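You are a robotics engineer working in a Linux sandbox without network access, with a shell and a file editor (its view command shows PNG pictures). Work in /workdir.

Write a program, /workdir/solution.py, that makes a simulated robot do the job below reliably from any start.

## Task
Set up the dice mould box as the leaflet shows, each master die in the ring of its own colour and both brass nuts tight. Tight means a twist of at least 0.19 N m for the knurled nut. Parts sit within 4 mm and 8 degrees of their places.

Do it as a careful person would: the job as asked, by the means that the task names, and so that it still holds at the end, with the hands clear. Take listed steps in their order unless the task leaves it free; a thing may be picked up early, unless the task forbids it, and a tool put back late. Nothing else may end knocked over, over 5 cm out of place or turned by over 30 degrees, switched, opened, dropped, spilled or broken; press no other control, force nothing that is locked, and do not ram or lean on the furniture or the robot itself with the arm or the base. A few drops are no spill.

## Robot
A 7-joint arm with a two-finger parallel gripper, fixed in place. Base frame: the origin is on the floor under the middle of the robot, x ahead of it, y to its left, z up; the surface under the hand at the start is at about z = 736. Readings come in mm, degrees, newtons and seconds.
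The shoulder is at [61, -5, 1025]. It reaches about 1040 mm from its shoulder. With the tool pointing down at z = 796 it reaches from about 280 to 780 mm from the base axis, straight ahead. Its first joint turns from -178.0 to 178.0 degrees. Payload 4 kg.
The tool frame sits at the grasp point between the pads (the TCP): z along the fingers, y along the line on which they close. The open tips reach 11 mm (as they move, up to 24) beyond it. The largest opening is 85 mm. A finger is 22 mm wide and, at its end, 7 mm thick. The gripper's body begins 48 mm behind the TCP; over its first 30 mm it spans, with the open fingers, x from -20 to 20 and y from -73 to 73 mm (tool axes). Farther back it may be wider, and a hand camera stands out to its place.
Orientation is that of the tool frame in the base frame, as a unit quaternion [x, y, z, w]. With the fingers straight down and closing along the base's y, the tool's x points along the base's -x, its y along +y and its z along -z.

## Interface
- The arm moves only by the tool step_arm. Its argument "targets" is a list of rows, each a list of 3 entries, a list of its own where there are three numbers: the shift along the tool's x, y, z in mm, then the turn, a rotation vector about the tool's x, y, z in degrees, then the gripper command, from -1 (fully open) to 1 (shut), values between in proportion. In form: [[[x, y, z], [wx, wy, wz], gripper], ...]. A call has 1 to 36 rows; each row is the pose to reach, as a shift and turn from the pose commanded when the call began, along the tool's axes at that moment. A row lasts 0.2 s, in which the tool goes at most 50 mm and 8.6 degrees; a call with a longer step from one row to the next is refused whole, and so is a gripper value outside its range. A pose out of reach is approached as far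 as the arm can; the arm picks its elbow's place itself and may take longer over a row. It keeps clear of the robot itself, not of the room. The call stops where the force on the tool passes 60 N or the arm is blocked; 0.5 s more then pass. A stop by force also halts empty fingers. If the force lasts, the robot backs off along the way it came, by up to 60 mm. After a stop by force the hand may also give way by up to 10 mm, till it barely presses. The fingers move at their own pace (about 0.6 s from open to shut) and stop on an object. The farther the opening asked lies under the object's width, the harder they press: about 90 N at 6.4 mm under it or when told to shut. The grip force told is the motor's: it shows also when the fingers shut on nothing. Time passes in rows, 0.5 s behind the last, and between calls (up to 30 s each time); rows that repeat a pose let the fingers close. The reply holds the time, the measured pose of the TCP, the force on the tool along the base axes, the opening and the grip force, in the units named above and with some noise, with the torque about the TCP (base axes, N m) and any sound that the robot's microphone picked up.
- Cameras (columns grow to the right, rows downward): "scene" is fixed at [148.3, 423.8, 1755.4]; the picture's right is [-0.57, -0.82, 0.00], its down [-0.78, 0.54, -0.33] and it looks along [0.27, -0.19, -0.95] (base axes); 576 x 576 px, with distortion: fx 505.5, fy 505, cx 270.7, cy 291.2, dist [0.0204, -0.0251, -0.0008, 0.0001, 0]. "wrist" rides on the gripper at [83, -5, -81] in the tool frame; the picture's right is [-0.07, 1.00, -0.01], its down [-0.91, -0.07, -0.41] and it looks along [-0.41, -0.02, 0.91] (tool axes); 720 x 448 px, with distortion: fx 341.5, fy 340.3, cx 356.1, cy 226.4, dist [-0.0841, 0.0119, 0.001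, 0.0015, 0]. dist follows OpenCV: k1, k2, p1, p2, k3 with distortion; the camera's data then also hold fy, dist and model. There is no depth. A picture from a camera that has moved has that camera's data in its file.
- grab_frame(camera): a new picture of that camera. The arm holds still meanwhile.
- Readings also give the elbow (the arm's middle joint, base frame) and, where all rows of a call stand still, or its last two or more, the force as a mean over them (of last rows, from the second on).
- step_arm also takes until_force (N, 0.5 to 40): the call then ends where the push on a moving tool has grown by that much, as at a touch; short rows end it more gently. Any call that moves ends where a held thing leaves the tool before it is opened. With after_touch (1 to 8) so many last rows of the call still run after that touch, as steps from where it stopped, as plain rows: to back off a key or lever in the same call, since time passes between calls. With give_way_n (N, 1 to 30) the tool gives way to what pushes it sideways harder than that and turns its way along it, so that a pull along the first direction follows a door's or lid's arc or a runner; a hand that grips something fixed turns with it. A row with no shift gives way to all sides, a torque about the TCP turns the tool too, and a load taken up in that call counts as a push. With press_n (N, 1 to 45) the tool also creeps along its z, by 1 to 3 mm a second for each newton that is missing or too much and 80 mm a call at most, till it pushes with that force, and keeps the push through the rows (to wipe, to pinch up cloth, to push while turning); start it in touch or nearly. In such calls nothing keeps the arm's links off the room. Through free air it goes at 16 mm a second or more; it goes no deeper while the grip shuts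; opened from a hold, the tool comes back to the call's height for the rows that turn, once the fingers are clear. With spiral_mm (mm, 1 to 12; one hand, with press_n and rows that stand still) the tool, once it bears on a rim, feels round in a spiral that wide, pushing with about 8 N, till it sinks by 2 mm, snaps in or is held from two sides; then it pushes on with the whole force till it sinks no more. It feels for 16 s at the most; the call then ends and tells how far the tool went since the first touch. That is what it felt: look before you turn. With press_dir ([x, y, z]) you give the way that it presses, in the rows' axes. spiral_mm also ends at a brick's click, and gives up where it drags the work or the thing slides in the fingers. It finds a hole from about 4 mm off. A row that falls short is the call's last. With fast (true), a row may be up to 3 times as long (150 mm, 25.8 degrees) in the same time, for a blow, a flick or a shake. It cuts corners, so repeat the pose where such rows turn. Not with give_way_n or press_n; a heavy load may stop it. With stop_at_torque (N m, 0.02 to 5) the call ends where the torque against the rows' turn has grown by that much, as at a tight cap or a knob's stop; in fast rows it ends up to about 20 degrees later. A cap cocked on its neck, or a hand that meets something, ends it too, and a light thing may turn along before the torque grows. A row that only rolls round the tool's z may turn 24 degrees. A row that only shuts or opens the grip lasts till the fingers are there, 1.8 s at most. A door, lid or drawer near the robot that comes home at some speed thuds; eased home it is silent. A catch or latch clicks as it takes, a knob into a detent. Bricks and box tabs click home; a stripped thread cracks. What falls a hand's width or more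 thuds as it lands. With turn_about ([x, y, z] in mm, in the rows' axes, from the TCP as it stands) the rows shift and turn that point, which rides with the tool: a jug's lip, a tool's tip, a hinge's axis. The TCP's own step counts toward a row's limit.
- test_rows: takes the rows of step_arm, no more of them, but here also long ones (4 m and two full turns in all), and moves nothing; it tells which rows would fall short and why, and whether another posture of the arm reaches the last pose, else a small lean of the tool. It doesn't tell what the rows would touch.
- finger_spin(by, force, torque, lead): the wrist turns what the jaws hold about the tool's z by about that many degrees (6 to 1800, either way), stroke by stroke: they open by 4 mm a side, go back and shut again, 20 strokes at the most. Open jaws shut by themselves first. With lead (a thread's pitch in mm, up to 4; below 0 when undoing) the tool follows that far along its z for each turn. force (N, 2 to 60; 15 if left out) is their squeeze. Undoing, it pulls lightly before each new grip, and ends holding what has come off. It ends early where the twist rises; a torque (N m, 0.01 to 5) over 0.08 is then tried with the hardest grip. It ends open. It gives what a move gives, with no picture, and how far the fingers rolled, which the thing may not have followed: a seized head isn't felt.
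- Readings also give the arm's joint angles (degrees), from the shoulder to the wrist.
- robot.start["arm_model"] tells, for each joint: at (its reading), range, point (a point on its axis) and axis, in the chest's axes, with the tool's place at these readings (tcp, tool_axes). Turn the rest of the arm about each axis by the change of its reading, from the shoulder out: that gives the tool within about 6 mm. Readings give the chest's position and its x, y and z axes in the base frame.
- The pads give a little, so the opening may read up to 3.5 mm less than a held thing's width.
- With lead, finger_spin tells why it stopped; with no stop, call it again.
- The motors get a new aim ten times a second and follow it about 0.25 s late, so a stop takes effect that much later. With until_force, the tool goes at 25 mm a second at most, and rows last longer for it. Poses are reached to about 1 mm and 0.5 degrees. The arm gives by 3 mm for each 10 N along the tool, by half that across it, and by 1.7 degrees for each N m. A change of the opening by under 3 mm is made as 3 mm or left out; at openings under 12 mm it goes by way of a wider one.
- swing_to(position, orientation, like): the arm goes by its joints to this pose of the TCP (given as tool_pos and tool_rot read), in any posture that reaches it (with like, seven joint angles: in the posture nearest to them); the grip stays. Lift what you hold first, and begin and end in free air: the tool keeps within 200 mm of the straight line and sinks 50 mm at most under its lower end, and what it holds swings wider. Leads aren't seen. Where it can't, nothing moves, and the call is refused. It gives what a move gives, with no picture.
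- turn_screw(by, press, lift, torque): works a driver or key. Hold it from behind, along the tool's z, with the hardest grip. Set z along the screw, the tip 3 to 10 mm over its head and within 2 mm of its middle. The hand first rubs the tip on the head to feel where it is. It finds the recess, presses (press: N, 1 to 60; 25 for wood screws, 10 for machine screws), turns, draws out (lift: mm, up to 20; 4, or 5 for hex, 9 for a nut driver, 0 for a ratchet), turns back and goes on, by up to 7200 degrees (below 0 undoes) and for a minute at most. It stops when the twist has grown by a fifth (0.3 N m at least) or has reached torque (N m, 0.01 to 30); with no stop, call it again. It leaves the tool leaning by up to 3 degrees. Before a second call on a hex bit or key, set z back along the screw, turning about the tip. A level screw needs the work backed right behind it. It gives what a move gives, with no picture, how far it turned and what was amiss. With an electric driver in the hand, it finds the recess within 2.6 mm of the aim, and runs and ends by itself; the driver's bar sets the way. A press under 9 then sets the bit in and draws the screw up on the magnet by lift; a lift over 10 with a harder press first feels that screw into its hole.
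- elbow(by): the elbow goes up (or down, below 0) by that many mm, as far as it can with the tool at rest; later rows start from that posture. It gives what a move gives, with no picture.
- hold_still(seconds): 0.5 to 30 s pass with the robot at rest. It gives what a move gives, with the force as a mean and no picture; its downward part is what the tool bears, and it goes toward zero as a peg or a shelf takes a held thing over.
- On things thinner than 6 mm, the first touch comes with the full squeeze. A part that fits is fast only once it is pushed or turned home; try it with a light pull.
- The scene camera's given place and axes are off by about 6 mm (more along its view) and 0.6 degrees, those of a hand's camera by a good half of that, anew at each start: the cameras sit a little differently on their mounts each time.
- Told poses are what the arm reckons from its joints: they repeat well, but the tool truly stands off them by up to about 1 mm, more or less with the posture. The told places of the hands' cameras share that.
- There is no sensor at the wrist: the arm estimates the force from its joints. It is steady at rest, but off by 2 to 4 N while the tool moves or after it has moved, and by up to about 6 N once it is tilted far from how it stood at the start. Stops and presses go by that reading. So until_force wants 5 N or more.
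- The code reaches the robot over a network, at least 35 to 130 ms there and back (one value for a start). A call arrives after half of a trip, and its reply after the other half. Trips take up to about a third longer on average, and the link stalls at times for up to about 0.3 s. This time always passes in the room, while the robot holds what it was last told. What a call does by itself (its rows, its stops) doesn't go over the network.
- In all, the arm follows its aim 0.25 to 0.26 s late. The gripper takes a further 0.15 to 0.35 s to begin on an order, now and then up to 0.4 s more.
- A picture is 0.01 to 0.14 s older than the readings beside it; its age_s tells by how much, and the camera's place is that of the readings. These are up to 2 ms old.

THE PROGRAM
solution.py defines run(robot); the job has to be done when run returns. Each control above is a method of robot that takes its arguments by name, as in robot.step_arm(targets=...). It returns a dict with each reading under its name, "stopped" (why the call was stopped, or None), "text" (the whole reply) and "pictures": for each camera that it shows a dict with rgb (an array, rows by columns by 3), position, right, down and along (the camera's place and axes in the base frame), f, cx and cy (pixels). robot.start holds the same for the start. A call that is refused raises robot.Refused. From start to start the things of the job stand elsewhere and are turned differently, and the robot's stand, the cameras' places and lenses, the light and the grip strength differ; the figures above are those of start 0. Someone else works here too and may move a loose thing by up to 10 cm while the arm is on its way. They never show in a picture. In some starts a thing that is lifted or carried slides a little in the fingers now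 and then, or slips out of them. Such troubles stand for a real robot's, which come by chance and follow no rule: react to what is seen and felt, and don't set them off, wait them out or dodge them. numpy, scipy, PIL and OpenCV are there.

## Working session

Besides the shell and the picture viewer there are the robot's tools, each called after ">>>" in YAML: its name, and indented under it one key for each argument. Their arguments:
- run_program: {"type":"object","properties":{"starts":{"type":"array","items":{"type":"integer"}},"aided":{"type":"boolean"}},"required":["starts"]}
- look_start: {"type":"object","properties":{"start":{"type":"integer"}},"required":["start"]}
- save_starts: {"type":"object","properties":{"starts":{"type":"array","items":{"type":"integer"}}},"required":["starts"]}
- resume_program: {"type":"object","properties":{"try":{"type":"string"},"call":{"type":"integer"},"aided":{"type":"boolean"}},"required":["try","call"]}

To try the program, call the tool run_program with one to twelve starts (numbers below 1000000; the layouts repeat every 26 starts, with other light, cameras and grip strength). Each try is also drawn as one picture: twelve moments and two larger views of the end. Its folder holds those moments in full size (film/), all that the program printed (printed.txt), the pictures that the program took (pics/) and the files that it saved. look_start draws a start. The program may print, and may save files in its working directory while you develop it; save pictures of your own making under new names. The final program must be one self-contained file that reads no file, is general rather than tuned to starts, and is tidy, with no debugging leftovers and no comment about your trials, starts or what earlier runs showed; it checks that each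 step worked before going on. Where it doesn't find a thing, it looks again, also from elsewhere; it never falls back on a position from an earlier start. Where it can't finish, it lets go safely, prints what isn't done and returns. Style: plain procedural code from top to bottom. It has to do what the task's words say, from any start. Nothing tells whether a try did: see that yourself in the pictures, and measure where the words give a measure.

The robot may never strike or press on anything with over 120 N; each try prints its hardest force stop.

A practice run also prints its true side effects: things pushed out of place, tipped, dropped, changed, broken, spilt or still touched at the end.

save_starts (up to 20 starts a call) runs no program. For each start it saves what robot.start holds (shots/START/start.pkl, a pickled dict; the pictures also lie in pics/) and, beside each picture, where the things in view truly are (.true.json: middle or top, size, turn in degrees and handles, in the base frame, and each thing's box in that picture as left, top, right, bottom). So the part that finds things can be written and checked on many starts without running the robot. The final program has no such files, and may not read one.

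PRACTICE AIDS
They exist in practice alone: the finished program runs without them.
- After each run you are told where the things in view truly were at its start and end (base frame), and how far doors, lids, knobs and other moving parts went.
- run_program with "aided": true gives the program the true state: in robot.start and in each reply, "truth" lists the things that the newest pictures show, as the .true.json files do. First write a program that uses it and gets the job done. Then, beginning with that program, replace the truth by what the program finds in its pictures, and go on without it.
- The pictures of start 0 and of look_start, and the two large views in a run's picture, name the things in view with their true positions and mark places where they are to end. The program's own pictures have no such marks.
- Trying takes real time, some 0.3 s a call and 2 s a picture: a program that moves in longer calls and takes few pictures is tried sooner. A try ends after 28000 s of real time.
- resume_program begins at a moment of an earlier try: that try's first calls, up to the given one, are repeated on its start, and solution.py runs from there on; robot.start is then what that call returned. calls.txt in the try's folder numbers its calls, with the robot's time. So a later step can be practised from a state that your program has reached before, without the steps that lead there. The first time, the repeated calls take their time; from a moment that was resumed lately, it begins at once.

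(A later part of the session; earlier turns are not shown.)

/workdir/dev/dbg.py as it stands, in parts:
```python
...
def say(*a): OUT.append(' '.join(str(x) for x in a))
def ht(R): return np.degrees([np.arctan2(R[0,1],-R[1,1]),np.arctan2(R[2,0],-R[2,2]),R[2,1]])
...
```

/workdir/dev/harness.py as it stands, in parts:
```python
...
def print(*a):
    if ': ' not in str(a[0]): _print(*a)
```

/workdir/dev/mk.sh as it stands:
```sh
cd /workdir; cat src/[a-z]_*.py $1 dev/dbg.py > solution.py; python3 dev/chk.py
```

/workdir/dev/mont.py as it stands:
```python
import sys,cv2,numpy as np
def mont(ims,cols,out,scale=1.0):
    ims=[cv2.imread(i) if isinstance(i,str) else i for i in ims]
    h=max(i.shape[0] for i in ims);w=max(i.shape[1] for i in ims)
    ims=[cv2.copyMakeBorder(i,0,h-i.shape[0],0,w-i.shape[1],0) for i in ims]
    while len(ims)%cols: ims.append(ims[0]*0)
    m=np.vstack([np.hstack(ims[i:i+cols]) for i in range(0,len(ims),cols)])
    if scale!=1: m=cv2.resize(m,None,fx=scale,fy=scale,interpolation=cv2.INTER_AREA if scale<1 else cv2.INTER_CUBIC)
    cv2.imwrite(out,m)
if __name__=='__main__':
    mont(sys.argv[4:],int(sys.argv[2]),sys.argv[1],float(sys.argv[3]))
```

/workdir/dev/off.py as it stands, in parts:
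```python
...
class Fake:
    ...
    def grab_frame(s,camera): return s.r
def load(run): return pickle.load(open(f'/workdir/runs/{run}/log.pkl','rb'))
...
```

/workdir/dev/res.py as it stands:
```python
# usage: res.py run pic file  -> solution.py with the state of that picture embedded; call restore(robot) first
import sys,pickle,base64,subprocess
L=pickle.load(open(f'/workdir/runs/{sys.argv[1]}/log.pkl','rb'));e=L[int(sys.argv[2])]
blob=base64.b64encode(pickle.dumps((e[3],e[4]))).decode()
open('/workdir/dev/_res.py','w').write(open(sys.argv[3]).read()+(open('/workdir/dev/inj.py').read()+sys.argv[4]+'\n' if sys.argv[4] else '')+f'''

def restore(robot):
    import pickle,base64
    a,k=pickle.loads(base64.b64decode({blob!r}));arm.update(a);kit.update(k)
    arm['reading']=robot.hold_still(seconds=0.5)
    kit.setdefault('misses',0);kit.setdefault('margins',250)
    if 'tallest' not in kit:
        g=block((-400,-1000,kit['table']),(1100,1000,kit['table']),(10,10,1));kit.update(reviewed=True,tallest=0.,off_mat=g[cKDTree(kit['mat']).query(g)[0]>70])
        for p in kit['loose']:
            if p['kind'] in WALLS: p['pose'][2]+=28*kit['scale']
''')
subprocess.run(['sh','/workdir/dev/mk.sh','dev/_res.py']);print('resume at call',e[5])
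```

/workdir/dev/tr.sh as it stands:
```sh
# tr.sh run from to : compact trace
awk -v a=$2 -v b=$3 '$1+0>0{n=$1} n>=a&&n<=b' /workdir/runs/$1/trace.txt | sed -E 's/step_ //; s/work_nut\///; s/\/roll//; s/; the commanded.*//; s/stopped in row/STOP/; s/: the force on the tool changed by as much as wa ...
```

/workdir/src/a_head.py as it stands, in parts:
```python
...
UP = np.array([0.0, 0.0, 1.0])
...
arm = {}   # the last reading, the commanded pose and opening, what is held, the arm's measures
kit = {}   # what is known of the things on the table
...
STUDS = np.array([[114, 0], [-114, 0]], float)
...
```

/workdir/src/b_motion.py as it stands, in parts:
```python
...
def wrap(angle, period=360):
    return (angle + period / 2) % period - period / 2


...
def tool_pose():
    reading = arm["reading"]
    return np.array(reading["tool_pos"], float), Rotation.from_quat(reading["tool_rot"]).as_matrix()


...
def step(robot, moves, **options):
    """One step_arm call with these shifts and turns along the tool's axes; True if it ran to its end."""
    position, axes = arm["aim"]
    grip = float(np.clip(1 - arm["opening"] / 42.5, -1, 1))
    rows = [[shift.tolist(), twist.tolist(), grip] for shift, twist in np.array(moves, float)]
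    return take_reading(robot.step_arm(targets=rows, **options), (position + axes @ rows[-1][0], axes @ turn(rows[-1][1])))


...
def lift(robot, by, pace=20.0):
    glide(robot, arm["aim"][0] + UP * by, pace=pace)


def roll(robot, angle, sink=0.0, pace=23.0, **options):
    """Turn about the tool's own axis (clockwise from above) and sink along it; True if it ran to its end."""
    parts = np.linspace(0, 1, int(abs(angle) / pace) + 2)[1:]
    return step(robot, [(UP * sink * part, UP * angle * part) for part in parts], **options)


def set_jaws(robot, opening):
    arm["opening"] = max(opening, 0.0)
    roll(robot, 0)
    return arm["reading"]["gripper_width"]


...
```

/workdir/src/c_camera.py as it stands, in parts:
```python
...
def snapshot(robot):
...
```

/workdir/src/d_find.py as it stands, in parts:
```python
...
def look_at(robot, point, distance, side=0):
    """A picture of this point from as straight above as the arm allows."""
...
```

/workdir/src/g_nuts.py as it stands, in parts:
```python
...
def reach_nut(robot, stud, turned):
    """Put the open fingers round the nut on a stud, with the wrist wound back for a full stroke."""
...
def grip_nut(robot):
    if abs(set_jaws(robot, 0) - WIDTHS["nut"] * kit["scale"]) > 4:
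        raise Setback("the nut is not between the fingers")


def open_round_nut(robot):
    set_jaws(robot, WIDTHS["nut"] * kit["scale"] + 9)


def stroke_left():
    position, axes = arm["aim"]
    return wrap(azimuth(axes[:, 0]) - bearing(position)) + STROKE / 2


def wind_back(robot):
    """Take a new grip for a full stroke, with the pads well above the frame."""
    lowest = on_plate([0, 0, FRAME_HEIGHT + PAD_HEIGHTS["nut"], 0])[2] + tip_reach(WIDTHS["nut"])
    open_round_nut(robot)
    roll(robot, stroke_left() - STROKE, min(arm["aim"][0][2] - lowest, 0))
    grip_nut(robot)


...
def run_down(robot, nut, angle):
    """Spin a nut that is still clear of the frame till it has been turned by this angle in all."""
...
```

```bash
cd /workdir; grep -h '^@' runs/035_start204/trace.txt | sed -E 's/^@ //' | cut -c1-700 | awk 'NR<=3{print;next}{print substr($0,1,175)}'
```

```text
bias -0.05 0.047 [-0.09, -0.05, 0.0, 0.0, -0.05, -0.09, -0.03, 0.0, -0.03, 0.03, 0.03, 0.0, -0.06, -0.16, -0.11, -0.06, -0.11, -0.11, -0.09, -0.07, -0.04, -0.03, -0.03, -0.06]
bias -0.038 0.055 [-0.1, -0.03, -0.04, -0.09, -0.09, -0.08, 0.03, 0.08, 0.04, -0.01, 0.01, -0.01, 0.04, -0.03, -0.01, -0.1, -0.15, -0.07, -0.03, 0.0, -0.02, -0.08, -0.06, -0.1]
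@raw [{'name': 'mould plate', 'centre': [202.0, -447.0, 789.0], 'size': [238.0, 126.0, 78.0], 'yaw': 106.0, 'tilt': 0, 'foot_top_z': [750.0, 828.0]}] [] []
start p 230.3 -549.1 851.3 h 71.0 -0.2 0.0 F 0.4 -0.7 2.7 T -0.1 g 84.2 pl 106.0 0 0 
pressed p 230.7 -549.8 851.2 h 71.0 -0.4 -0.0 F -0.7 3.9 21.0 T -0.12 g 84.6 pl 106.0 0 0 
t 1411 p 230.6 -550.1 851.1 h 55.5 -0.2 0.1 F -1.4 4.0 20.3 T -0.1 g 85.1 pl 106.0 0 0 
t 1427 p 230.6 -550.1 851.1 h 39.5 -0.4 0.2 F -2.3 3.9 21.2 T -0.02 g 84.5 pl 106.0 0 0 
t 1443 p 230.6 -550.3 851.0 h 23.3 -0.2 0.2 F -2.6 4.7 22.9 T -0.1 g 84.7 pl 106.0 0 0 
t 1459 p 230.6 -551.0 851.0 h 7.2 -0.1 0.5 F -1.3 3.0 20.9 T -0.06 g 84.3 pl 106.0 0 0 
t 1475 p 230.6 -551.5 850.9 h -8.6 0.1 0.3 F -1.4 3.7 22.1 T -0.05 g 85.5 pl 106.0 0 0 
t 1491 p 230.6 -551.4 850.9 h -24.5 0.2 0.4 F -0.2 3.9 22.3 T -0.09 g 84.8 pl 106.0 0 0 
t 1507 p 230.6 -551.3 850.9 h -40.5 0.5 0.4 F 0.2 3.4 22.8 T -0.08 g 84.5 pl 106.0 0 0 
t 1523 p 230.6 -551.2 850.8 h -56.7 0.8 0.3 F -0.3 2.8 22.3 T -0.13 g 84.8 pl 106.0 0 0 
t 1539 p 230.6 -551.2 850.6 h -72.4 0.5 -0.1 F -0.3 3.8 22.1 T -0.02 g 85.1 pl 106.0 0 0 
t 1555 p 230.7 -551.3 850.5 h -88.7 0.6 -0.1 F -0.2 2.3 20.7 T -0.06 g 84.2 pl 106.0 0 0 
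t 1571 p 230.7 -551.1 850.4 h -104.7 0.6 -0.4 F 1.3 2.1 20.7 T 0.1 g 84.5 pl 106.0 0 0 
t 1587 p 230.7 -551.2 850.3 h -120.4 0.5 -0.5 F -0.1 2.9 23.1 T 0.06 g 84.3 pl 106.0 0 0 
t 1603 p 230.8 -551.2 850.3 h -136.9 0.3 -0.5 F 1.0 2.5 22.7 T 0.03 g 84.3 pl 106.0 0 0 
t 1619 p 230.9 -551.3 850.2 h -152.7 0.3 -0.6 F 0.6 2.0 21.6 T -0.05 g 84.7 pl 106.0 0 0 
t 1635 p 230.9 -551.4 850.2 h -168.5 -0.1 -0.5 F 0.7 2.7 23.4 T 0.09 g 85.0 pl 106.0 0 0 
t 1651 p 230.9 -551.5 850.1 h 175.5 -0.1 -0.6 F 0.8 1.2 21.0 T -0.04 g 84.9 pl 106.0 0 0 
t 1667 p 230.9 -551.5 850.1 h 159.4 -0.1 -0.5 F 1.5 1.7 22.0 T 0.01 g 84.7 pl 106.0 0 0 
t 1683 p 231.3 -550.2 849.9 h 55.3 -0.4 0.2 F -2.6 5.8 23.1 T -0.1 g 84.8 pl 106.0 0 0 
t 1699 p 231.5 -550.4 849.9 h 39.2 -0.3 0.1 F -2.6 2.0 21.5 T -0.05 g 84.6 pl 106.0 0 0 
t 1715 p 231.3 -550.8 849.8 h 23.2 -0.2 0.4 F -1.5 1.9 20.9 T 0.07 g 84.6 pl 106.0 0 0 
t 1731 p 231.3 -550.9 849.8 h 7.2 -0.0 0.3 F -0.9 3.1 19.3 T 0.03 g 84.6 pl 106.0 0 0 
t 1747 p 231.3 -551.0 849.7 h -8.7 0.0 0.5 F -0.2 2.0 21.9 T -0.01 g 84.5 pl 106.0 0 0 
t 1763 p 231.3 -551.2 849.7 h -24.6 -0.0 0.4 F -2.1 4.0 22.1 T -0.08 g 84.7 pl 106.0 0 0 
t 1779 p 231.2 -551.2 849.6 h -40.7 0.4 0.3 F -2.3 3.5 22.0 T -0.08 g 84.9 pl 106.0 0 0 
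t 1795 p 231.1 -551.3 849.5 h -56.7 0.4 0.3 F -1.5 3.4 21.5 T 0.07 g 84.9 pl 106.0 0 0 
t 1811 p 231.0 -551.4 849.5 h -72.8 0.5 0.2 F -3.0 3.5 21.5 T 0.1 g 84.9 pl 106.0 0 0 
t 1827 p 230.9 -551.4 849.4 h -88.5 0.5 0.2 F -1.4 3.4 23.1 T 0.02 g 84.7 pl 106.0 0 0 
t 1843 p 230.7 -551.5 849.4 h -104.5 0.6 0.0 F -1.4 3.1 20.5 T -0.13 g 85.4 pl 106.0 0 0 
t 1859 p 230.6 -551.5 849.3 h -120.3 0.5 -0.1 F -0.9 3.6 21.9 T 0.15 g 85.0 pl 106.0 0 0 
t 1875 p 230.5 -551.7 849.2 h -136.4 0.4 -0.4 F -1.0 4.3 21.8 T 0.23 g 84.6 pl 105.0 0 0 
t 1891 p 230.7 -553.0 849.1 h -152.0 0.1 -0.6 F -0.4 0.0 21.0 T 0.23 g 84.6 pl 104.0 0 0 
t 1907 p 230.8 -553.8 849.1 h -168.5 -0.0 -0.8 F -2.3 0.2 21.1 T 0.07 g 84.6 pl 96.0 0 0 
t 1923 p 231.0 -554.3 849.0 h 175.8 -0.3 -0.8 F -0.8 -0.6 20.3 T 0.15 g 84.4 pl 83.0 0 0 
grip p 230.2 -550.2 849.9 h 71.0 -0.1 0.1 F -0.2 -0.3 0.1 T -0.05 g 84.9 pl 82.0 0 0 
pressed p 230.1 -550.3 849.9 h 71.0 -0.1 0.1 F -0.1 -0.6 -1.0 T 0.01 g 84.6 pl 82.0 0 0 
press 0 [0.15 0.18 0.26 0.22] p 230.7 -550.4 849.9 h 67.6 0.1 0.1 F -0.5 0.3 -0.2 T 0.17 g 84.2 pl 81.0 0 0 
press 0 [0.22 0.29 0.28 0.26] p 230.5 -549.7 849.9 h 63.8 -0.1 0.1 F -0.2 0.0 -0.9 T 0.21 g 84.6 pl 78.0 0 0 
press 0 [0.31 0.31 0.28 0.28] p 230.1 -550.5 849.7 h 59.3 0.1 0.1 F -0.7 -0.7 -0.3 T 0.23 g 84.8 pl 75.0 0 0 
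grip p 231.0 -550.4 849.4 h 71.4 -0.2 -0.1 F -1.6 0.1 0.0 T 0.22 g 84.8 pl 75.0 0 0 
pressed p 232.3 -552.2 849.4 h 71.6 -0.4 -0.0 F -0.9 0.9 12.9 T 0.03 g 84.6 pl 75.0 0 0 
press 10 [0.18 0.26 0.23 0.22] p 231.3 -552.4 849.3 h 67.6 -0.4 0.2 F -0.3 -0.5 10.7 T 0.17 g 84.9 pl 74.0 0 0 
press 10 [0.19 0.21 0.26 0.37] p 231.3 -552.4 849.2 h 63.8 -0.3 0.3 F -2.3 0.2 13.8 T 0.32 g 84.9 pl 72.0 0 0 
press 10 [0.31 0.24 0.31 0.36] p 231.2 -552.3 849.1 h 60.0 -0.3 0.1 F -1.7 1.5 10.6 T 0.31 g 84.4 pl 70.0 0 0 
grip p 231.4 -550.9 849.1 h 71.0 -0.2 0.0 F 0.6 -0.6 -0.8 T 0.0 g 84.9 pl 69.0 0 0 
pressed p 232.2 -552.3 849.0 h 71.2 -0.5 0.2 F -1.3 4.7 19.9 T -0.1 g 84.9 pl 70.0 0 0 
press 20 [0.15 0.15 0.06 0.04] p 232.0 -552.7 848.7 h 67.4 -0.6 0.3 F -0.9 4.3 20.0 T -0.01 g 84.6 pl 70.0 0 0 
press 20 [ 0.04 -0.06  0.11  0.21] p 231.7 -553.3 848.5 h 63.5 -0.4 0.3 F -1.4 4.3 20.6 T 0.16 g 84.8 pl 70.0 0 0 
press 20 [0.23 0.29 0.27 0.27] p 231.9 -553.8 848.6 h 59.9 -0.6 0.3 F -1.6 0.9 19.8 T 0.22 g 84.7 pl 69.0 0 0 
grip p 232.9 -550.8 849.5 h 71.2 -0.1 -0.1 F -0.8 -1.3 -0.5 T -0.04 g 84.6 pl 69.0 0 0 
pressed p 234.2 -554.2 849.3 h 71.2 -1.0 0.3 F -2.3 3.3 28.5 T -0.05 g 84.8 pl 70.0 0 0 
press 30 [ 0.11  0.1   0.07 -0.03] p 234.2 -554.5 848.9 h 67.7 -1.0 0.3 F -1.8 5.0 30.9 T -0.08 g 85.0 pl 70.0 0 0 
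press 30 [ 0.01 -0.09 -0.19 -0.11] p 234.1 -554.9 848.5 h 63.3 -0.7 0.5 F -0.3 4.4 30.4 T -0.16 g 85.2 pl 70.0 0 0 
press 30 [-0.01  0.2   0.27  0.27] p 233.9 -554.8 848.1 h 60.1 -0.8 0.7 F -2.0 2.9 30.3 T 0.22 g 85.0 pl 70.0 0 0 
```

```bash
cd /workdir; cat > dev/nx.py <<'E'
import sys,re
for run in sys.argv[1:]:
    print('==',run);row=[]
    for l in open(f'/workdir/runs/{run}/trace.txt'):
        if not l.startswith('@ '): continue
        w=l[2:].split()
        if w[0]=='bias': print(*w[:3]);continue
        i=w.index('p');T=w[w.index('T')+1];F=w[w.index('F')+3];pl=w[w.index('pl')+1]
        if w[0]=='t': row.append(f'{w[1]}:{T}/{w[i+3]}/{pl[:-2]}');g=w[w.index('g')+1];continue
        if row: print('g',g,' '.join(row[:-16:4]+row[-16:]));row=[]
        print(*w[:i],'z',w[i+3],'F',F,'T',T,'pl',*w[w.index('pl')+1:])
E
python3 dev/nx.py 035_start201 035_start104
```

```text
== 035_start201
bias 0.027 0.065
bias -0.053 0.087
start z 834.9 F -0.5 T -0.14 pl -77.0 0 0
pressed z 834.9 F 21.9 T -0.11 pl -77.0 0 0
g 43.7 1415:0.05/834.7/-77 1479:-0.1/833.9/-77 1543:-0.09/833.0/-77 1607:0.12/832.2/-77 1671:0.25/831.7/-77 1735:0.0/831.1/-77 1799:0.03/830.9/-77 1863:-0.02/830.5/-77 1927:-0.11/829.9/-77 1991:-0.12/831.0/-77 2055:0.0/830.5/-77 2119:0.24/829.8/-77 2135:0.0/829.8/-77 2151:0.05/829.6/-77 2167:-0.09/829.5/-77 2183:0.09/829.3/-77 2199:-0.04/829.3/-77 2215:0.15/829.1/-77 2231:0.04/831.5/-77 2247:-0.03/831.6/-77 2263:-0.16/831.4/-77 2279:-0.09/831.2/-77 2295:0.03/830.8/-77 2311:-0.07/830.7/-77 2327:0.07/830.6/-77 2343:-0.11/830.5/-77 2359:0.01/830.4/-77
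grip z 832.8 F -0.2 T -0.02 pl -77.0 0 0
pressed z 832.8 F -0.1 T -0.04 pl -77.0 0 0
press 0 [-0.05 -0.13 0.05 0.01] z 832.8 F -1.4 T 0.04 pl -77.0 0 0
press 0 [-0.02 -0.09 -0.01 0.03] z 832.7 F -1.1 T 0.06 pl -77.0 0 0
press 0 [-0.03 -0.04 -0.24 -0.02] z 832.7 F -1.5 T 0.01 pl -77.0 0 0
grip z 832.6 F -0.7 T -0.18 pl -77.0 0 0
pressed z 832.6 F 8.9 T -0.17 pl -77.0 0 0
press 10 [-0.06 -0.02 -0.1 -0.17] z 832.6 F 9.6 T -0.14 pl -77.0 0 0
press 10 [-0.15 0.04 -0.07 0.03] z 832.6 F 10.3 T 0.06 pl -77.0 0 0
press 10 [ 0.02 0.11 -0.03 0.06] z 832.5 F 9.2 T 0.09 pl -77.0 0 0
grip z 832.4 F -0.5 T -0.01 pl -77.0 0 0
pressed z 832.4 F 20.6 T -0.01 pl -77.0 0 0
press 20 [0. 0.01 0.03 0.12] z 832.2 F 20.2 T 0.15 pl -77.0 0 0
press 20 [ 0.08 -0.06 -0.17 -0.15] z 832.0 F 20.1 T -0.12 pl -77.0 0 0
press 20 [-0.06 0.02 -0.01 -0.04] z 831.8 F 18.2 T -0.01 pl -77.0 0 0
grip z 832.9 F -1.2 T -0.05 pl -77.0 0 0
pressed z 829.0 F 28.1 T 0.01 pl -77.0 0 0
press 30 [0.17 0.07 0.07 0.02] z 827.2 F 28.9 T 0.05 pl -77.0 0 0
press 30 [ 0.16 0.02 0.11 -0.06] z 825.2 F 29.2 T -0.03 pl -77.0 0 0
press 30 [0.04 0.05 0.2 0.13] z 825.0 F 29.5 T 0.16 pl -77.0 0 0
== 035_start104
bias -0.035 0.038
bias -0.02 0.054
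start z 838.2 F -0.4 T -0.08 pl 8.0 0 0
pressed z 838.2 F 21.3 T -0.09 pl 8.0 0 0
g 76.0 1456:0.06/838.1/8 1520:0.06/838.0/8 1584:-0.07/837.8/8 1648:-0.14/837.6/8 1712:-0.13/837.4/8 1776:0.12/836.7/8 1840:0.03/836.5/8 1904:0.01/836.4/8 1968:0.06/836.2/8 2032:-0.02/835.4/8 2096:-0.16/835.2/8 2128:0.03/835.1/8 2144:0.03/835.1/8 2160:0.06/835.0/8 2176:-0.03/835.0/8 2192:-0.11/835.0/8 2208:0.04/834.9/8 2224:0.02/834.9/8 2240:0.02/834.8/8 2256:0.01/834.8/8 2272:0.08/835.4/8 2288:0.18/835.3/8 2304:0.42/835.2/8 2320:0.62/835.1/8 2336:0.89/835.0/8 2352:0.37/834.9/0 2368:0.99/834.8/-8
grip z 835.5 F -1.2 T 0.08 pl -8.0 0 0
pressed z 835.5 F -1.1 T -0.18 pl -8.0 0 0
press 0 [0.31 0.34 0.34 0.49] z 835.5 F 0.0 T 0.45 pl -8.0 0 0
press 0 [0.28 0.36 0.49 0.33] z 835.4 F 3.4 T 0.29 pl -8.0 0 0
press 0 [0.38 0.32 0.48 0.32] z 835.4 F 1.5 T 0.28 pl -8.0 0 0
grip z 836.4 F 0.4 T 0.03 pl -8.0 0 0
pressed z 836.2 F 8.0 T -0.03 pl -8.0 0 0
press 10 [-0.03 0.51 0.51 0.52] z 836.0 F 10.4 T 0.48 pl -8.0 0 0
press 10 [0.59 0.5 0.39 0.36] z 835.8 F 8.5 T 0.32 pl -8.0 0 0
press 10 [0.25 0.2 0.26 0.01] z 835.5 F 9.6 T -0.03 pl -8.0 0 0
grip z 835.6 F 0.4 T 0.11 pl -8.0 0 0
pressed z 835.5 F 18.9 T 0.1 pl -8.0 0 0
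press 20 [0.12 0.44 0.48 0.37] z 835.1 F 22.9 T 0.33 pl -8.0 0 0
press 20 [0.35 0.3 0.3 0.18] z 834.5 F 20.0 T 0.14 pl -8.0 0 0
press 20 [0.44 0.29 0.39 0.22] z 833.9 F 19.8 T 0.18 pl -8.0 0 0
grip z 835.6 F 0.4 T 0.14 pl -8.0 0 0
pressed z 835.3 F 32.5 T 0.04 pl -8.0 0 0
press 30 [0.54 0.62 0.61 0.59] z 834.9 F 27.1 T 0.55 pl -8.0 0 0
press 30 [0.43 0.4 0.31 0.29] z 833.8 F 30.4 T 0.25 pl -8.0 0 0
press 30 [0.28 0.63 0.69 0.34] z 833.0 F 29.6 T 0.3 pl -8.0 0 0
```

```bash
cd /workdir; for r in 028_start204 028_start201 027_start104; do echo $r; grep -c -E 'SETBACK' runs/$r/trace.txt; grep -A4 'running the second' runs/$r/trace.txt | grep PIC; done
cat > dev/x12.py <<'E'
def things(r):
    T=r['truth'];return T if isinstance(T,list) else T['things']
def tp(robot):
    T=things(robot.r.grab_frame(camera='scene'));robot.n+=1
    P=[t for t in T if t['name']=='mould plate'];F=[t for t in T if 'frame' in t['name']]
    N=[t for t in T if 'nut' in t['name']];N.sort(key=lambda t:np.linalg.norm(tool_pose()[0][:2]-t['centre'][:2]))
    P=P or F
    return [int(P[0]['yaw']) if P else 0]+[int(x) for n in N for x in (n['yaw'],n['centre'][2])]
B=[0]
def show(robot,tag):
    r=arm['reading'];t=tp(robot);say('@',tag,'z',r['tool_pos'][2],'h',ht(tool_pose()[1])[0].round(0),'F',*np.round(r['force']).astype(int),'T',round(r['torque'][2]-B[0],2),'pl',*t);return t
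def pressed(robot,press,rows):
    step(robot,[(UP*0,UP*a) for a in rows],**(dict(press_n=press) if press else {}));return arm['reading']['torque'][2]-B[0]
def run(robot):
    restore(robot);nut=dict(stud=STUDS[1],turned=0.)
    reach_nut(robot,nut['stud'],0);snapshot(robot)
    B[0]=np.mean([pressed(robot,0,[2*(-1)**(i//3)]) for i in range(36)]);say('@ bias',B[0])
    grip_nut(robot);show(robot,'start')
    for a in range(280,1500,280): run_down(robot,nut,a);y0=show(robot,'run %d'%nut['turned'])[0]
    T=[]
    for i in range(70):
        if stroke_left()<20: wind_back(robot)
        T.append(pressed(robot,0,[8,16]));nut['turned']+=16
        if i%4==0: snapshot(robot)
        if abs(wrap(show(robot,'t %d'%nut['turned'])[0]-y0))>3 or np.mean(T[-2:])>0.8: break
    for press in (0,10,20):
        open_round_nut(robot);lift(robot,55);reach_nut(robot,nut['stud'],nut['turned']);grip_nut(robot);snapshot(robot);show(robot,'grip');pressed(robot,press,[0]*8)
        show(robot,'press %d %s'%(press,np.round([pressed(robot,press,[1]) for k in range(6)],2)))
        show(robot,'mid %.2f'%pressed(robot,press,[2,4,6,8,10]))
        show(robot,'fast %.2f'%pressed(robot,press,[12]))
        pressed(robot,min(press,1),[0]*8);snapshot(robot)
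    open_round_nut(robot);lift(robot,55);show(robot,'end')
E
```

```text
028_start204
16
1305 PIC 231 work_nut/reach_nut/look_at
028_start201
17
1500 PIC 247 work_nut/reach_nut/look_at
027_start104
4
606 PIC 92 work_nut/reach_nut/look_at
```

```bash
cd /workdir; grep -h '^@' runs/033_start204/trace.txt | sed -n '2,4p' | cut -c1-170; python3 - <<'E'
import pickle
L=pickle.load(open('runs/035_start204/log.pkl','rb'))
for i in (3,-12,-6,-2):
    T=L[i][1]['truth'];print(L[i][0],type(T),[t['name'][:9] for t in (T if isinstance(T,list) else T['things'])], list(T) if isinstance(T,dict) else '')
E
ls runs/035_start204/pics | tail -4; grep -l 'nut' runs/0*/printed.txt | head -3
```

```text
@ start p 230.2 -547.7 850.7 h 71.2 -0.1 -0.1 F -1.4 1.9 -0.8 T -0.02 -0.05 pl 201 -446 789 106 0
@ free 1434 p 230.3 -547.7 850.6 h 39.0 -0.1 -0.0 F 0.3 -0.3 -0.5 T -0.12 -0.14 pl 201 -446 789 106 0
@ free 1466 p 230.3 -547.8 850.6 h 7.1 -0.1 -0.1 F -0.8 0.0 -0.6 T -0.12 -0.13 pl 201 -446 789 106 0
survey/look_round <class 'list'> ['mould pla', 'four-side', 'six-sided', 'eight-sid', 'ten-sided', 'percentil', 'twelve-si', 'twenty-si', 'register ', 'register ', 'register ', 'register ', 'short mou', 'short mou', 'long moul', 'long moul'] 
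work_nut <class 'list'> ['mould pla', 'four-side', 'six-sided', 'eight-sid', 'ten-sided', 'percentil', 'twelve-si', 'twenty-si', 'register ', 'register ', 'register ', 'register ', 'short mou', 'short mou', 'long moul', 'long moul'] 
experiment/reach_nut/find_plate_again/look_at <class 'list'> ['mould pla', 'four-side', 'six-sided', 'eight-sid', 'ten-sided', 'percentil', 'twelve-si', 'twenty-si', 'register ', 'register ', 'register ', 'register ', 'short mou', 'short mou', 'long moul', 'long moul'] 
experiment/reach_nut/look_at <class 'list'> ['mould pla', 'four-side', 'six-sided', 'eight-sid', 'ten-sided', 'percentil', 'twelve-si', 'twenty-si', 'register ', 'register ', 'register ', 'register ', 'short mou', 'short mou', 'long moul', 'long moul'] 
572_wrist.json
572_wrist.png
578_wrist.json
578_wrist.png
runs/017_start3/printed.txt
runs/018_start3/printed.txt
runs/019_start3/printed.txt
```

```bash
cd /workdir/dev; python3 - <<'E'
from off import *
L=load('035_start104');I=[i for i,e in enumerate(L) if 'reach_nut' in e[0]]
import glob
fs=sorted(glob.glob('/workdir/runs/035_start104/pics/*_wrist.png'))
print(len(fs),fs[-45][-14:],fs[-3][-14:])
a=cv2.imread(fs[-45]);b=cv2.imread(fs[-3])
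c=cv2.resize(b[230:400,270:450],None,fx=2.63,fy=2.635,interpolation=cv2.INTER_CUBIC)[:448]
cv2.imwrite('/workdir/m1.png',np.hstack([a,c]))
E
```

```text
139 /488_wrist.png /646_wrist.png
```

View /workdir/m1.png

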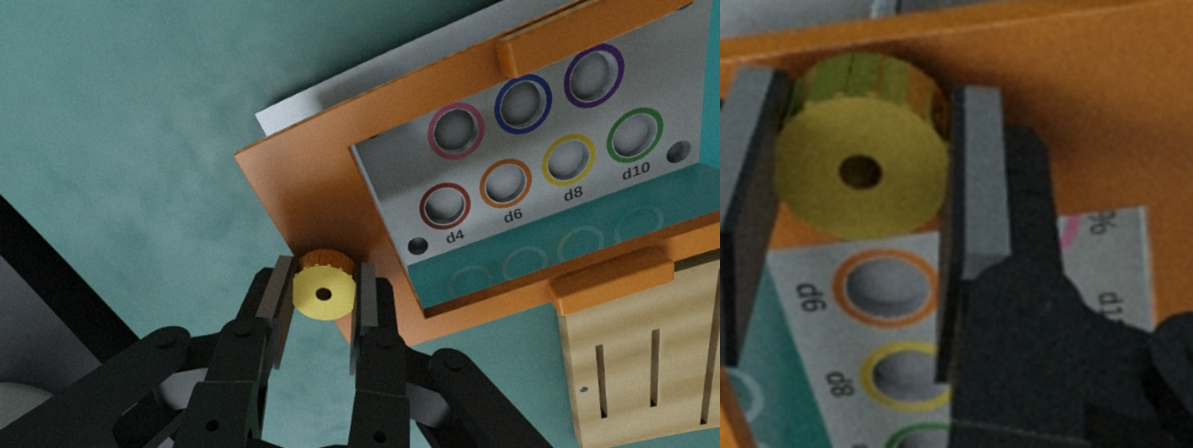

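```bash
cd /workdir; for r in 035_start204 035_start201 035_start104 022_start101 022_start102 022_start103 022_start109 022_start110 022_start112 027_start104 028_start201; do echo $r $(grep -m1 '^# kit' runs/$r/trace.txt | sed -E 's/\].*//' | awk '{print $NF}') $(awk '/^##  fitting a frame/{f=1} f&&/^##  fitting/{printf "| %s ",$4} f&&/^# short/{printf "%s ",$3}' runs/$r/trace.txt | cut -c1-150); done
cat > dev/x12.py <<'E'
def twist_nut(robot,angle):
    grip_nut(robot);g=arm['reading']['torque'][2]
    step(robot,[(UP*a/360,UP*a) for a in ([angle-7] if angle>7 else [])+[angle-3,angle-2,angle-1,angle]])
    loaded=arm['reading']['torque'][2];w=arm['reading']['gripper_width']
    open_round_nut(robot)
    return g,loaded,arm['reading']['torque'][2],w
def yaw(robot):
    robot.n+=1;return robot.r.grab_frame(camera='wrist')['truth'][0]['yaw']
def run(robot):
    restore(robot);nut=dict(stud=STUDS[1],turned=1400.)
    reach_nut(robot,nut['stud'],1400);T=[];hard=0
    for i in range(130):
        if stroke_left()<20: wind_back(robot)
        a=5 if T and np.mean(T[-2:])>.12 or hard>2 else 15
        g,l,o,w=twist_nut(robot,a);nut['turned']+=a;T.append(l-o);hard+=a==5
        say('@',nut['turned'],g,l,o,round(l-o,2),w,yaw(robot) if a==5 else '')
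        if hard>14: break
    lift(robot,55)
E
for r in 204 201 104; do grep -m1 'PIC.*experiment' runs/035_start$r/trace.txt; done
```

```text
035_start204 0.93 | frame -1.8 | nut -1.7 | nut -1.6
035_start201 0.93 | frame -0.4 | nut -0.4 | nut -0.3
035_start104 0.94 | frame -1.8 | nut -0.8 | nut -0.0
022_start101 1.01 | frame -1.2 | nut -1.9 | nut -1.5
022_start102 0.94 | frame -1.4 | nut 5.2 -0.7 | nut 5.1 4.2 -0.4
022_start103 1. | frame -1.3 | nut -0.2 | nut -0.5
022_start109 0.93 | frame 3.9 3.9 3.8 4.2 4.1 5.5 6.0 4.0 4.0 3.9 5.1 4.7 3.7 21.2 3.9 | nut 5.6 0.2 | nut 0.2
022_start110 0.94 | frame -0.2 | nut 5.2 5.3 0.6 | nut 4.9 7.4 5.1 4.9 0.5
022_start112 0.96 | frame -1.1 | nut -0.1 | nut 5.6 0.2
027_start104 | frame -1.3 | nut -0.7 | nut 0.3
028_start201 0.93 | frame -0.4 | nut 5.1 -0.6 | nut 4.8 5.3 0.1
270 PIC 46 experiment/reach_nut/look_at
325 PIC 57 experiment/reach_nut/look_at
295 PIC 51 experiment/reach_nut/look_at
```

```bash
cd /workdir; python3 dev/res.py 035_start201 57 dev/x12.py ""
```

```text
resume at call 325
```

>>> resume_program:
  try: "runs/035_start201"
  call: 325
  aided: true

```text
start 201: the program ran to its end; ended at 789 s after 80 calls; force stops 0; side effects: none; picture: runs/036_start201/film.png
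truly, at the start (base frame, mm): mould plate middle [547.0, 211.0, 773.0], turned -77.0 degrees; four-sided master die middle [483.0, 509.0, 751.0], turned 76.0 degrees; six-sided master die middle [465.0, 397.0, 755.0], turned -52.0 degrees; eight-sided master die middle [606.0, 472.0, 754.0], turned 10.0 degrees; ten-sided master die middle [419.0, 445.0, 754.0], turned -140.0 degrees; percentile master die middle [749.0, 503.0, 754.0], turned -52.0 degrees; twelve-sided master die middle [414.0, 189.0, 754.0], turned 152.0 degrees; twenty-sided master die middle [385.0, 102.0, 754.0], turned -155.0 degrees; register cone middle [624.0, 542.0, 745.0], turned -158.0 degrees; register cone middle [790.0, 228.0, 745.0], turned 38.0 degrees; register cone middle [590.0, 431.0, 745.0], turned -152.0 degrees; register cone middle [543.0, 443.0, 745.0], turned -95.0 degrees; short mould wall middle [535.0, -76.0, 764.0], turned -85.0 degrees; short mould wall middle [574.0, -73.0, 764.0], turned -85.0 degrees; long mould wall middle [613.0, -69.0, 764.0], turned -85.0 degrees; long mould wall middle [652.0, -65.0, 764.0], turned -85.0 degrees
truly, at the end (base frame, mm): mould plate middle [546.0, 211.0, 773.0], turned -76.0 degrees; four-sided master die middle [483.0, 509.0, 751.0], turned 76.0 degrees; six-sided master die middle [465.0, 397.0, 755.0], turned -52.0 degrees; eight-sided master die middle [606.0, 472.0, 754.0], turned 10.0 degrees; ten-sided master die middle [419.0, 445.0, 754.0], turned -140.0 degrees; percentile master die middle [749.0, 503.0, 754.0], turned -52.0 degrees; twelve-sided master die middle [414.0, 189.0, 754.0], turned 152.0 degrees; twenty-sided master die middle [385.0, 102.0, 754.0], turned -155.0 degrees; register cone middle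 [624.0, 542.0, 745.0], turned -158.0 degrees; register cone middle [790.0, 228.0, 745.0], turned 38.0 degrees; register cone middle [590.0, 431.0, 745.0], turned -152.0 degrees; register cone middle [543.0, 443.0, 745.0], turned -95.0 degrees; short mould wall middle [567.0, 130.0, 768.0], turned 13.0 degrees; long mould wall middle [499.0, 200.0, 768.0], turned 104.0 degrees; clamp frame middle [547.0, 211.0, 803.0], turned -76.0 degrees; knurled nut middle [571.0, 109.0, 812.0], turned 120.0 degrees
real 131
```

```bash
cd /workdir; grep -h '^@' runs/036_start201/trace.txt | sed 's/^@ //; s/\.0 / /' | tr '\n' '|'; sh dev/tr.sh 036_start201 20 28
```

```text
1415 0.13 0.01 -0.01 0.02 24.0 |1430 0.08 0.22 -0.08 0.3 23.5 |1435 0.07 0.02 0.0 0.02 23.2 -77.0|1440 0.04 0.02 0.1 -0.08 23.2 -77.0|1455 0.17 0.21 0.02 0.19 23.2 |1470 0.03 0.1 0.03 0.07 23.2 |1475 -0.18 0.07 -0.01 0.08 23.2 -77.0|1480 -0.08 -0.01 0.04 -0.05 23.2 -77.0|1485 -0.09 0.03 -0.26 0.29 23.2 -77.0|1490 -0.01 -0.13 -0.01 -0.12 23.2 -77.0|1495 0.01 0.04 -0.02 0.06 23.2 -77.0|1500 -0.11 -0.15 0.03 -0.18 23.2 -77.0|1505 -0.07 -0.09 -0.16 0.07 23.2 -77.0|1510 -0.09 0.1 0.01 0.09 23.2 -77.0|1515 0.05 0.04 0.14 -0.1 23.2 -77.0|1520 -0.16 0.04 0.11 -0.07 23.2 -77.0|1525 0.11 -0.12 0.15 -0.27 23.2 -77.0|1530 0.02 -0.07 -0.06 -0.01 23.2 -77.0|1535 -0.05 0.03 -0.05 0.08 23.2 -76.0|20 twist_nut/open_round_nut/set_jaws  p 524.4 314.7 835.1 h 138.2 0.1 -0.1 F -0.3 0.1 -1.5 T -0.27 -0.21 0.1 w 33.5 0.0
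@ 1440.0 0.04 0.02 0.1 -0.08 23.2 -77.0
22 twist_nut/grip_nut/set_jaws  p 523.3 313.6 835.2 h 138.1 -0.0 -0.4 F -2.5 -1.4 -0.2 T -0.25 -0.03 0.17 w 23.2 43.9
23 twist_nut  p 523.3 313.6 835.2 h 123.1 0.0 -0.4 F -1.9 -0.4 -0.7 T -0.12 0.03 0.21 w 23.2 43.5
24 twist_nut/open_round_nut/set_jaws  p 524.4 314.1 835.2 h 123.1 0.1 0.1 F 0.1 1.2 -1.1 T -0.3 -0.08 0.02 w 33.5 0.0
@ 1455.0 0.17 0.21 0.02 0.19 23.2 
25 twist_nut/grip_nut/set_jaws  p 523.3 313.7 835.5 h 123.1 0.1 0.1 F -1.9 -0.4 -0.4 T -0.23 0.05 0.03 w 23.2 43.6
26 twist_nut  p 523.2 313.7 835.4 h 108.1 -0.0 0.2 F -3.3 -1.0 1.0 T -0.31 -0.17 0.1 w 23.2 43.5
27 twist_nut/open_round_nut/set_jaws  p 524.5 314.2 834.9 h 108.1 -0.0 0.2 F -0.7 0.8 -0.5 T -0.15 -0.35 0.03 w 33.5 0.0
@ 1470.0 0.03 0.1 0.03 0.07 23.2 
28 twist_nut/grip_nut/set_jaws  p 523.3 313.9 834.9 h 108.1 0.0 -0.2 F -3.4 -1.0 0.6 T -0.14 -0.15 -0.18 w 23.2 43.6
```

```bash
cd /workdir; grep -h '^@ still' runs/033*/trace.txt; cat > dev/x13.py <<'E'
def T(): return arm['reading']['torque'][2]
def run(robot):
    restore(robot);nut=dict(stud=STUDS[1],turned=1400.)
    reach_nut(robot,nut['stud'],1400)
    say('@ still',*[robot.hold_still(seconds=s)['torque'][2] for s in (0.5,)*8+(5,)*6])
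    say('@ roll0',*[(roll(robot,0),T())[1] for i in range(10)])
    say('@ jaws',*[(set_jaws(robot,34+8*(i%2)),T())[1] for i in range(10)])
    say('@ tiny',*[(roll(robot,.3),T())[1] for i in range(10)])
    say('@ two',*[(roll(robot,2),T(),robot.hold_still(seconds=0.5)['torque'][2])[1:] for i in range(10)])
    say('@ grip',*[(set_jaws(robot,34*(i%2)),T(),robot.hold_still(seconds=0.5)['torque'][2])[1:] for i in range(10)])
    for i in range(4):
        r=robot.finger_spin(by=720,force=20,torque=0.3,lead=1);say('@',r['clock'],r['tool_pos'],r['text'][-170:].replace('\n',' '),r['truth'][0]['yaw'])
        if r['stopped']: break
    arm['reading']=r;arm['aim']=tool_pose();grip_nut(robot)
    say('@ after',*[(roll(robot,2),T())[1] for i in range(14)])
    say('@ after6',*[(roll(robot,6),T())[1] for i in range(10)])
    open_round_nut(robot);lift(robot,55);look_at(robot,kit['plate'][:3],330)
E
python3 dev/res.py 035_start201 57 dev/x13.py ""
```

```text
@ still -0.04 -0.03 -0.04 -0.04 -0.04 -0.05 -0.05 -0.06 -0.06 -0.05 -0.06 -0.05
@ still -0.08 -0.13 0.0 -0.13 -0.03 0.06 -0.24 -0.05 0.0 -0.19 -0.14 0.16
resume at call 325
```

>>> resume_program:
  try: "runs/035_start201"
  call: 325
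  aided: true

```text
start 201: the program ran to its end; ended at 937 s after 123 calls; force stops 0; side effects: none; picture: runs/037_start201/film.png
truly, at the start (base frame, mm): mould plate middle [547.0, 211.0, 773.0], turned -77.0 degrees; four-sided master die middle [483.0, 509.0, 751.0], turned 76.0 degrees; six-sided master die middle [465.0, 397.0, 755.0], turned -52.0 degrees; eight-sided master die middle [606.0, 472.0, 754.0], turned 10.0 degrees; ten-sided master die middle [419.0, 445.0, 754.0], turned -140.0 degrees; percentile master die middle [749.0, 503.0, 754.0], turned -52.0 degrees; twelve-sided master die middle [414.0, 189.0, 754.0], turned 152.0 degrees; twenty-sided master die middle [385.0, 102.0, 754.0], turned -155.0 degrees; register cone middle [624.0, 542.0, 745.0], turned -158.0 degrees; register cone middle [790.0, 228.0, 745.0], turned 38.0 degrees; register cone middle [590.0, 431.0, 745.0], turned -152.0 degrees; register cone middle [543.0, 443.0, 745.0], turned -95.0 degrees; short mould wall middle [535.0, -76.0, 764.0], turned -85.0 degrees; short mould wall middle [574.0, -73.0, 764.0], turned -85.0 degrees; long mould wall middle [613.0, -69.0, 764.0], turned -85.0 degrees; long mould wall middle [652.0, -65.0, 764.0], turned -85.0 degrees
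truly, at the end (base frame, mm): mould plate middle [547.0, 211.0, 773.0], turned -77.0 degrees; four-sided master die middle [483.0, 509.0, 751.0], turned 76.0 degrees; six-sided master die middle [465.0, 397.0, 755.0], turned -52.0 degrees; eight-sided master die middle [606.0, 472.0, 754.0], turned 10.0 degrees; ten-sided master die middle [419.0, 445.0, 754.0], turned -140.0 degrees; percentile master die middle [749.0, 503.0, 754.0], turned -52.0 degrees; twelve-sided master die middle [414.0, 189.0, 754.0], turned 152.0 degrees; twenty-sided master die middle [385.0, 102.0, 754.0], turned -155.0 degrees; register cone middle [624.0, 542.0, 745.0], turned -158.0 degrees; register cone middle [790.0, 228.0, 745.0], turned 38.0 degrees; register cone middle [590.0, 431.0, 745.0], turned -152.0 degrees; register cone middle [543.0, 443.0, 745.0], turned -95.0 degrees; short mould wall middle [529.0, 293.0, 768.0], turned 13.0 degrees; short mould wall middle [567.0, 130.0, 768.0], turned 13.0 degrees; long mould wall middle [500.0, 200.0, 768.0], turned 103.0 degrees; long mould wall middle [595.0, 223.0, 768.0], turned 103.0 degrees
real 245
```

```bash
cd /workdir; grep -h '^@' runs/037_start201/trace.txt
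```

```text
@ still 0.09 0.09 0.09 0.09 0.09 0.09 0.09 0.1 0.1 0.09 0.1 0.09 0.08 0.09
@ roll0 0.08 0.09 0.09 0.08 0.09 0.09 0.09 0.09 0.08 0.09
@ jaws 0.09 0.09 0.09 0.09 0.1 0.09 0.09 0.09 0.08 0.08
@ tiny 0.09 0.26 0.25 0.23 0.07 0.07 0.11 0.1 0.03 0.11
@ two (0.08, 0.09) (0.01, 0.01) (-0.04, -0.04) (0.03, 0.03) (-0.06, -0.06) (0.0, 0.0) (-0.04, -0.03) (0.05, 0.05) (-0.04, -0.04) (-0.11, -0.11)
@ grip (-0.11, -0.12) (-0.03, -0.02) (-0.1, -0.09) (-0.09, -0.1) (-0.08, -0.08) (0.02, 0.02) (-0.07, -0.07) (-0.13, -0.13) (-0.05, -0.05) (0.1, 0.1)
@ 873.3 [523.2, 313.9, 833.3] , -47.2] elbow: [283.1, 209.1, 1314.0] chest position: [0.0, 0.0, 1024.7] chest axes: [[1.0, 0.0, 0.0], [0.0, 1.0, 0.0], [0.0, 0.0, 1.0]] fingers rolled: 720.0 strokes: 5 -77.0
@ 903.3 [523.4, 314.9, 833.3] 0.0, 1024.7] chest axes: [[1.0, 0.0, 0.0], [0.0, 1.0, 0.0], [0.0, 0.0, 1.0]] fingers rolled: 285.0 strokes: 4 stopped: the twist at the wrist rose to the torque asked for -77.0
@ after 0.08 0.01 0.11 0.18 0.03 0.11 -0.04 0.15 0.08 0.19 0.16 0.25 0.27 0.41
@ after6 0.34 0.29 0.15 0.2 0.09 0.15 -0.1 0.27 0.2 0.15
```

```bash
cd /workdir; f() { grep -E "$2" runs/$1/trace.txt | tail -$3 | head -$4 | sed -E 's/.* h ([-0-9.]+) .* T [-0-9.]+ [-0-9.]+ ([-0-9.]+) w ([0-9.]+) ([0-9.]+).*/\1:\2,\3/' | tr '\n' ' '; echo; }; f 037_start201 'step_.* roll ' 24 24; f 035_start104 'pressed ' 67 42; f 035_start204 'pressed ' 64 22;  f 022_start101 'bears_twist' 18 18
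```

```text
-112.7:0.08,23.2 -114.6:0.01,23.2 -116.5:0.11,23.2 -118.7:0.18,23.2 -120.7:0.03,23.2 -122.5:0.11,23.5 -124.6:-0.04,23.5 -126.4:0.15,23.5 -128.7:0.08,23.5 -130.5:0.19,23.5 -132.4:0.16,23.5 -134.5:0.25,23.5 -136.3:0.27,23.5 -138.5:0.41,23.5 -144.3:0.34,24.0 -150.3:0.29,24.8 -156.7:0.15,24.8 -162.5:0.2,25.1 -168.9:0.09,25.1 -175.0:0.15,24.8 178.7:-0.1,24.0 173.5:0.27,23.2 171.9:0.2,23.2 171.7:0.15,23.2 
133.0:0.18,23.7 117.3:0.42,23.7 101.7:0.62,23.7 86.4:0.89,23.7 69.6:0.37,24.0 54.4:0.99,24.0 53.2:0.41,24.0 164.7:-0.18,25.2 @ pressed p 381.8 121.0 835.5 h 164.7 0.2 -0.0 F -1.9 -1.8 -1.1 T -0.18 g 76.8 pl -8.0 0 0  164.3:0.27,25.2 163.4:0.3,25.2 162.4:0.3,25.2 161.4:0.45,25.2 160.3:0.24,25.2 159.3:0.32,25.2 158.2:0.45,25.2 157.3:0.29,25.2 156.2:0.34,24.9 155.0:0.28,24.9 154.2:0.44,24.9 153.2:0.28,24.9 152.5:0.08,24.9 164.5:-0.03,25.2 @ pressed p 380.9 121.4 836.2 h 164.5 -0.1 0.1 F -0.7 0.7 8.0 T -0.03 g 76.7 pl -8.0 0 0  164.3:-0.07,25.2 163.6:0.47,25.2 162.8:0.47,25.2 161.8:0.48,25.2 160.8:0.55,25.2 159.9:0.46,25.2 158.7:0.35,25.2 157.7:0.32,25.2 156.6:0.21,25.2 155.8:0.16,25.2 154.3:0.22,25.2 153.0:-0.03,25.2 152.5:-0.12,24.9 164.6:0.1,25.2 @ pressed p 380.5 121.7 835.5 h 164.6 -0.5 -0.3 F -3.4 0.4 18.9 T 0.1 g 76.5 pl -8.0 0 0  164.5:0.08,25.2 163.8:0.4,25.5 162.8:0.44,25.5 
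-152.0:0.23,23.2 -168.5:0.07,23.2 175.8:0.15,23.2 175.4:-0.14,23.2 71.0:0.01,24.8 @ pressed p 230.1 -550.3 849.9 h 71.0 -0.1 0.1 F -0.1 -0.6 -1.0 T 0.01 g 84.6 pl 82.0 0 0  70.4:0.1,24.8 69.6:0.13,24.8 68.7:0.21,24.8 67.6:0.17,24.8 66.7:0.17,24.8 65.6:0.24,24.8 64.5:0.23,24.8 63.8:0.21,24.8 62.3:0.26,24.8 61.5:0.26,24.8 60.6:0.23,24.8 59.3:0.23,24.8 59.2:0.09,24.8 71.6:0.03,23.7 @ pressed p 232.3 -552.2 849.4 h 71.6 -0.4 -0.0 F -0.9 0.9 12.9 T 0.03 g 84.6 pl 75.0 0 0  71.0:0.13,23.7 
-152.0:0.49,26.0 -154.8:0.37,26.0 -156.9:0.48,26.0 -159.3:0.35,26.0 -161.7:0.4,26.0 -164.4:0.58,26.0 -166.8:0.57,25.6 69.5:0.67,25.6 67.0:0.69,25.6 64.5:0.71,25.6 -3.6:0.35,25.2 -6.0:0.44,25.2 -8.3:0.39,25.2 -10.8:0.3,25.2 -13.3:0.42,25.2 -16.0:0.36,25.2 -18.3:0.34,25.2 -20.6:0.32,25.2 
```

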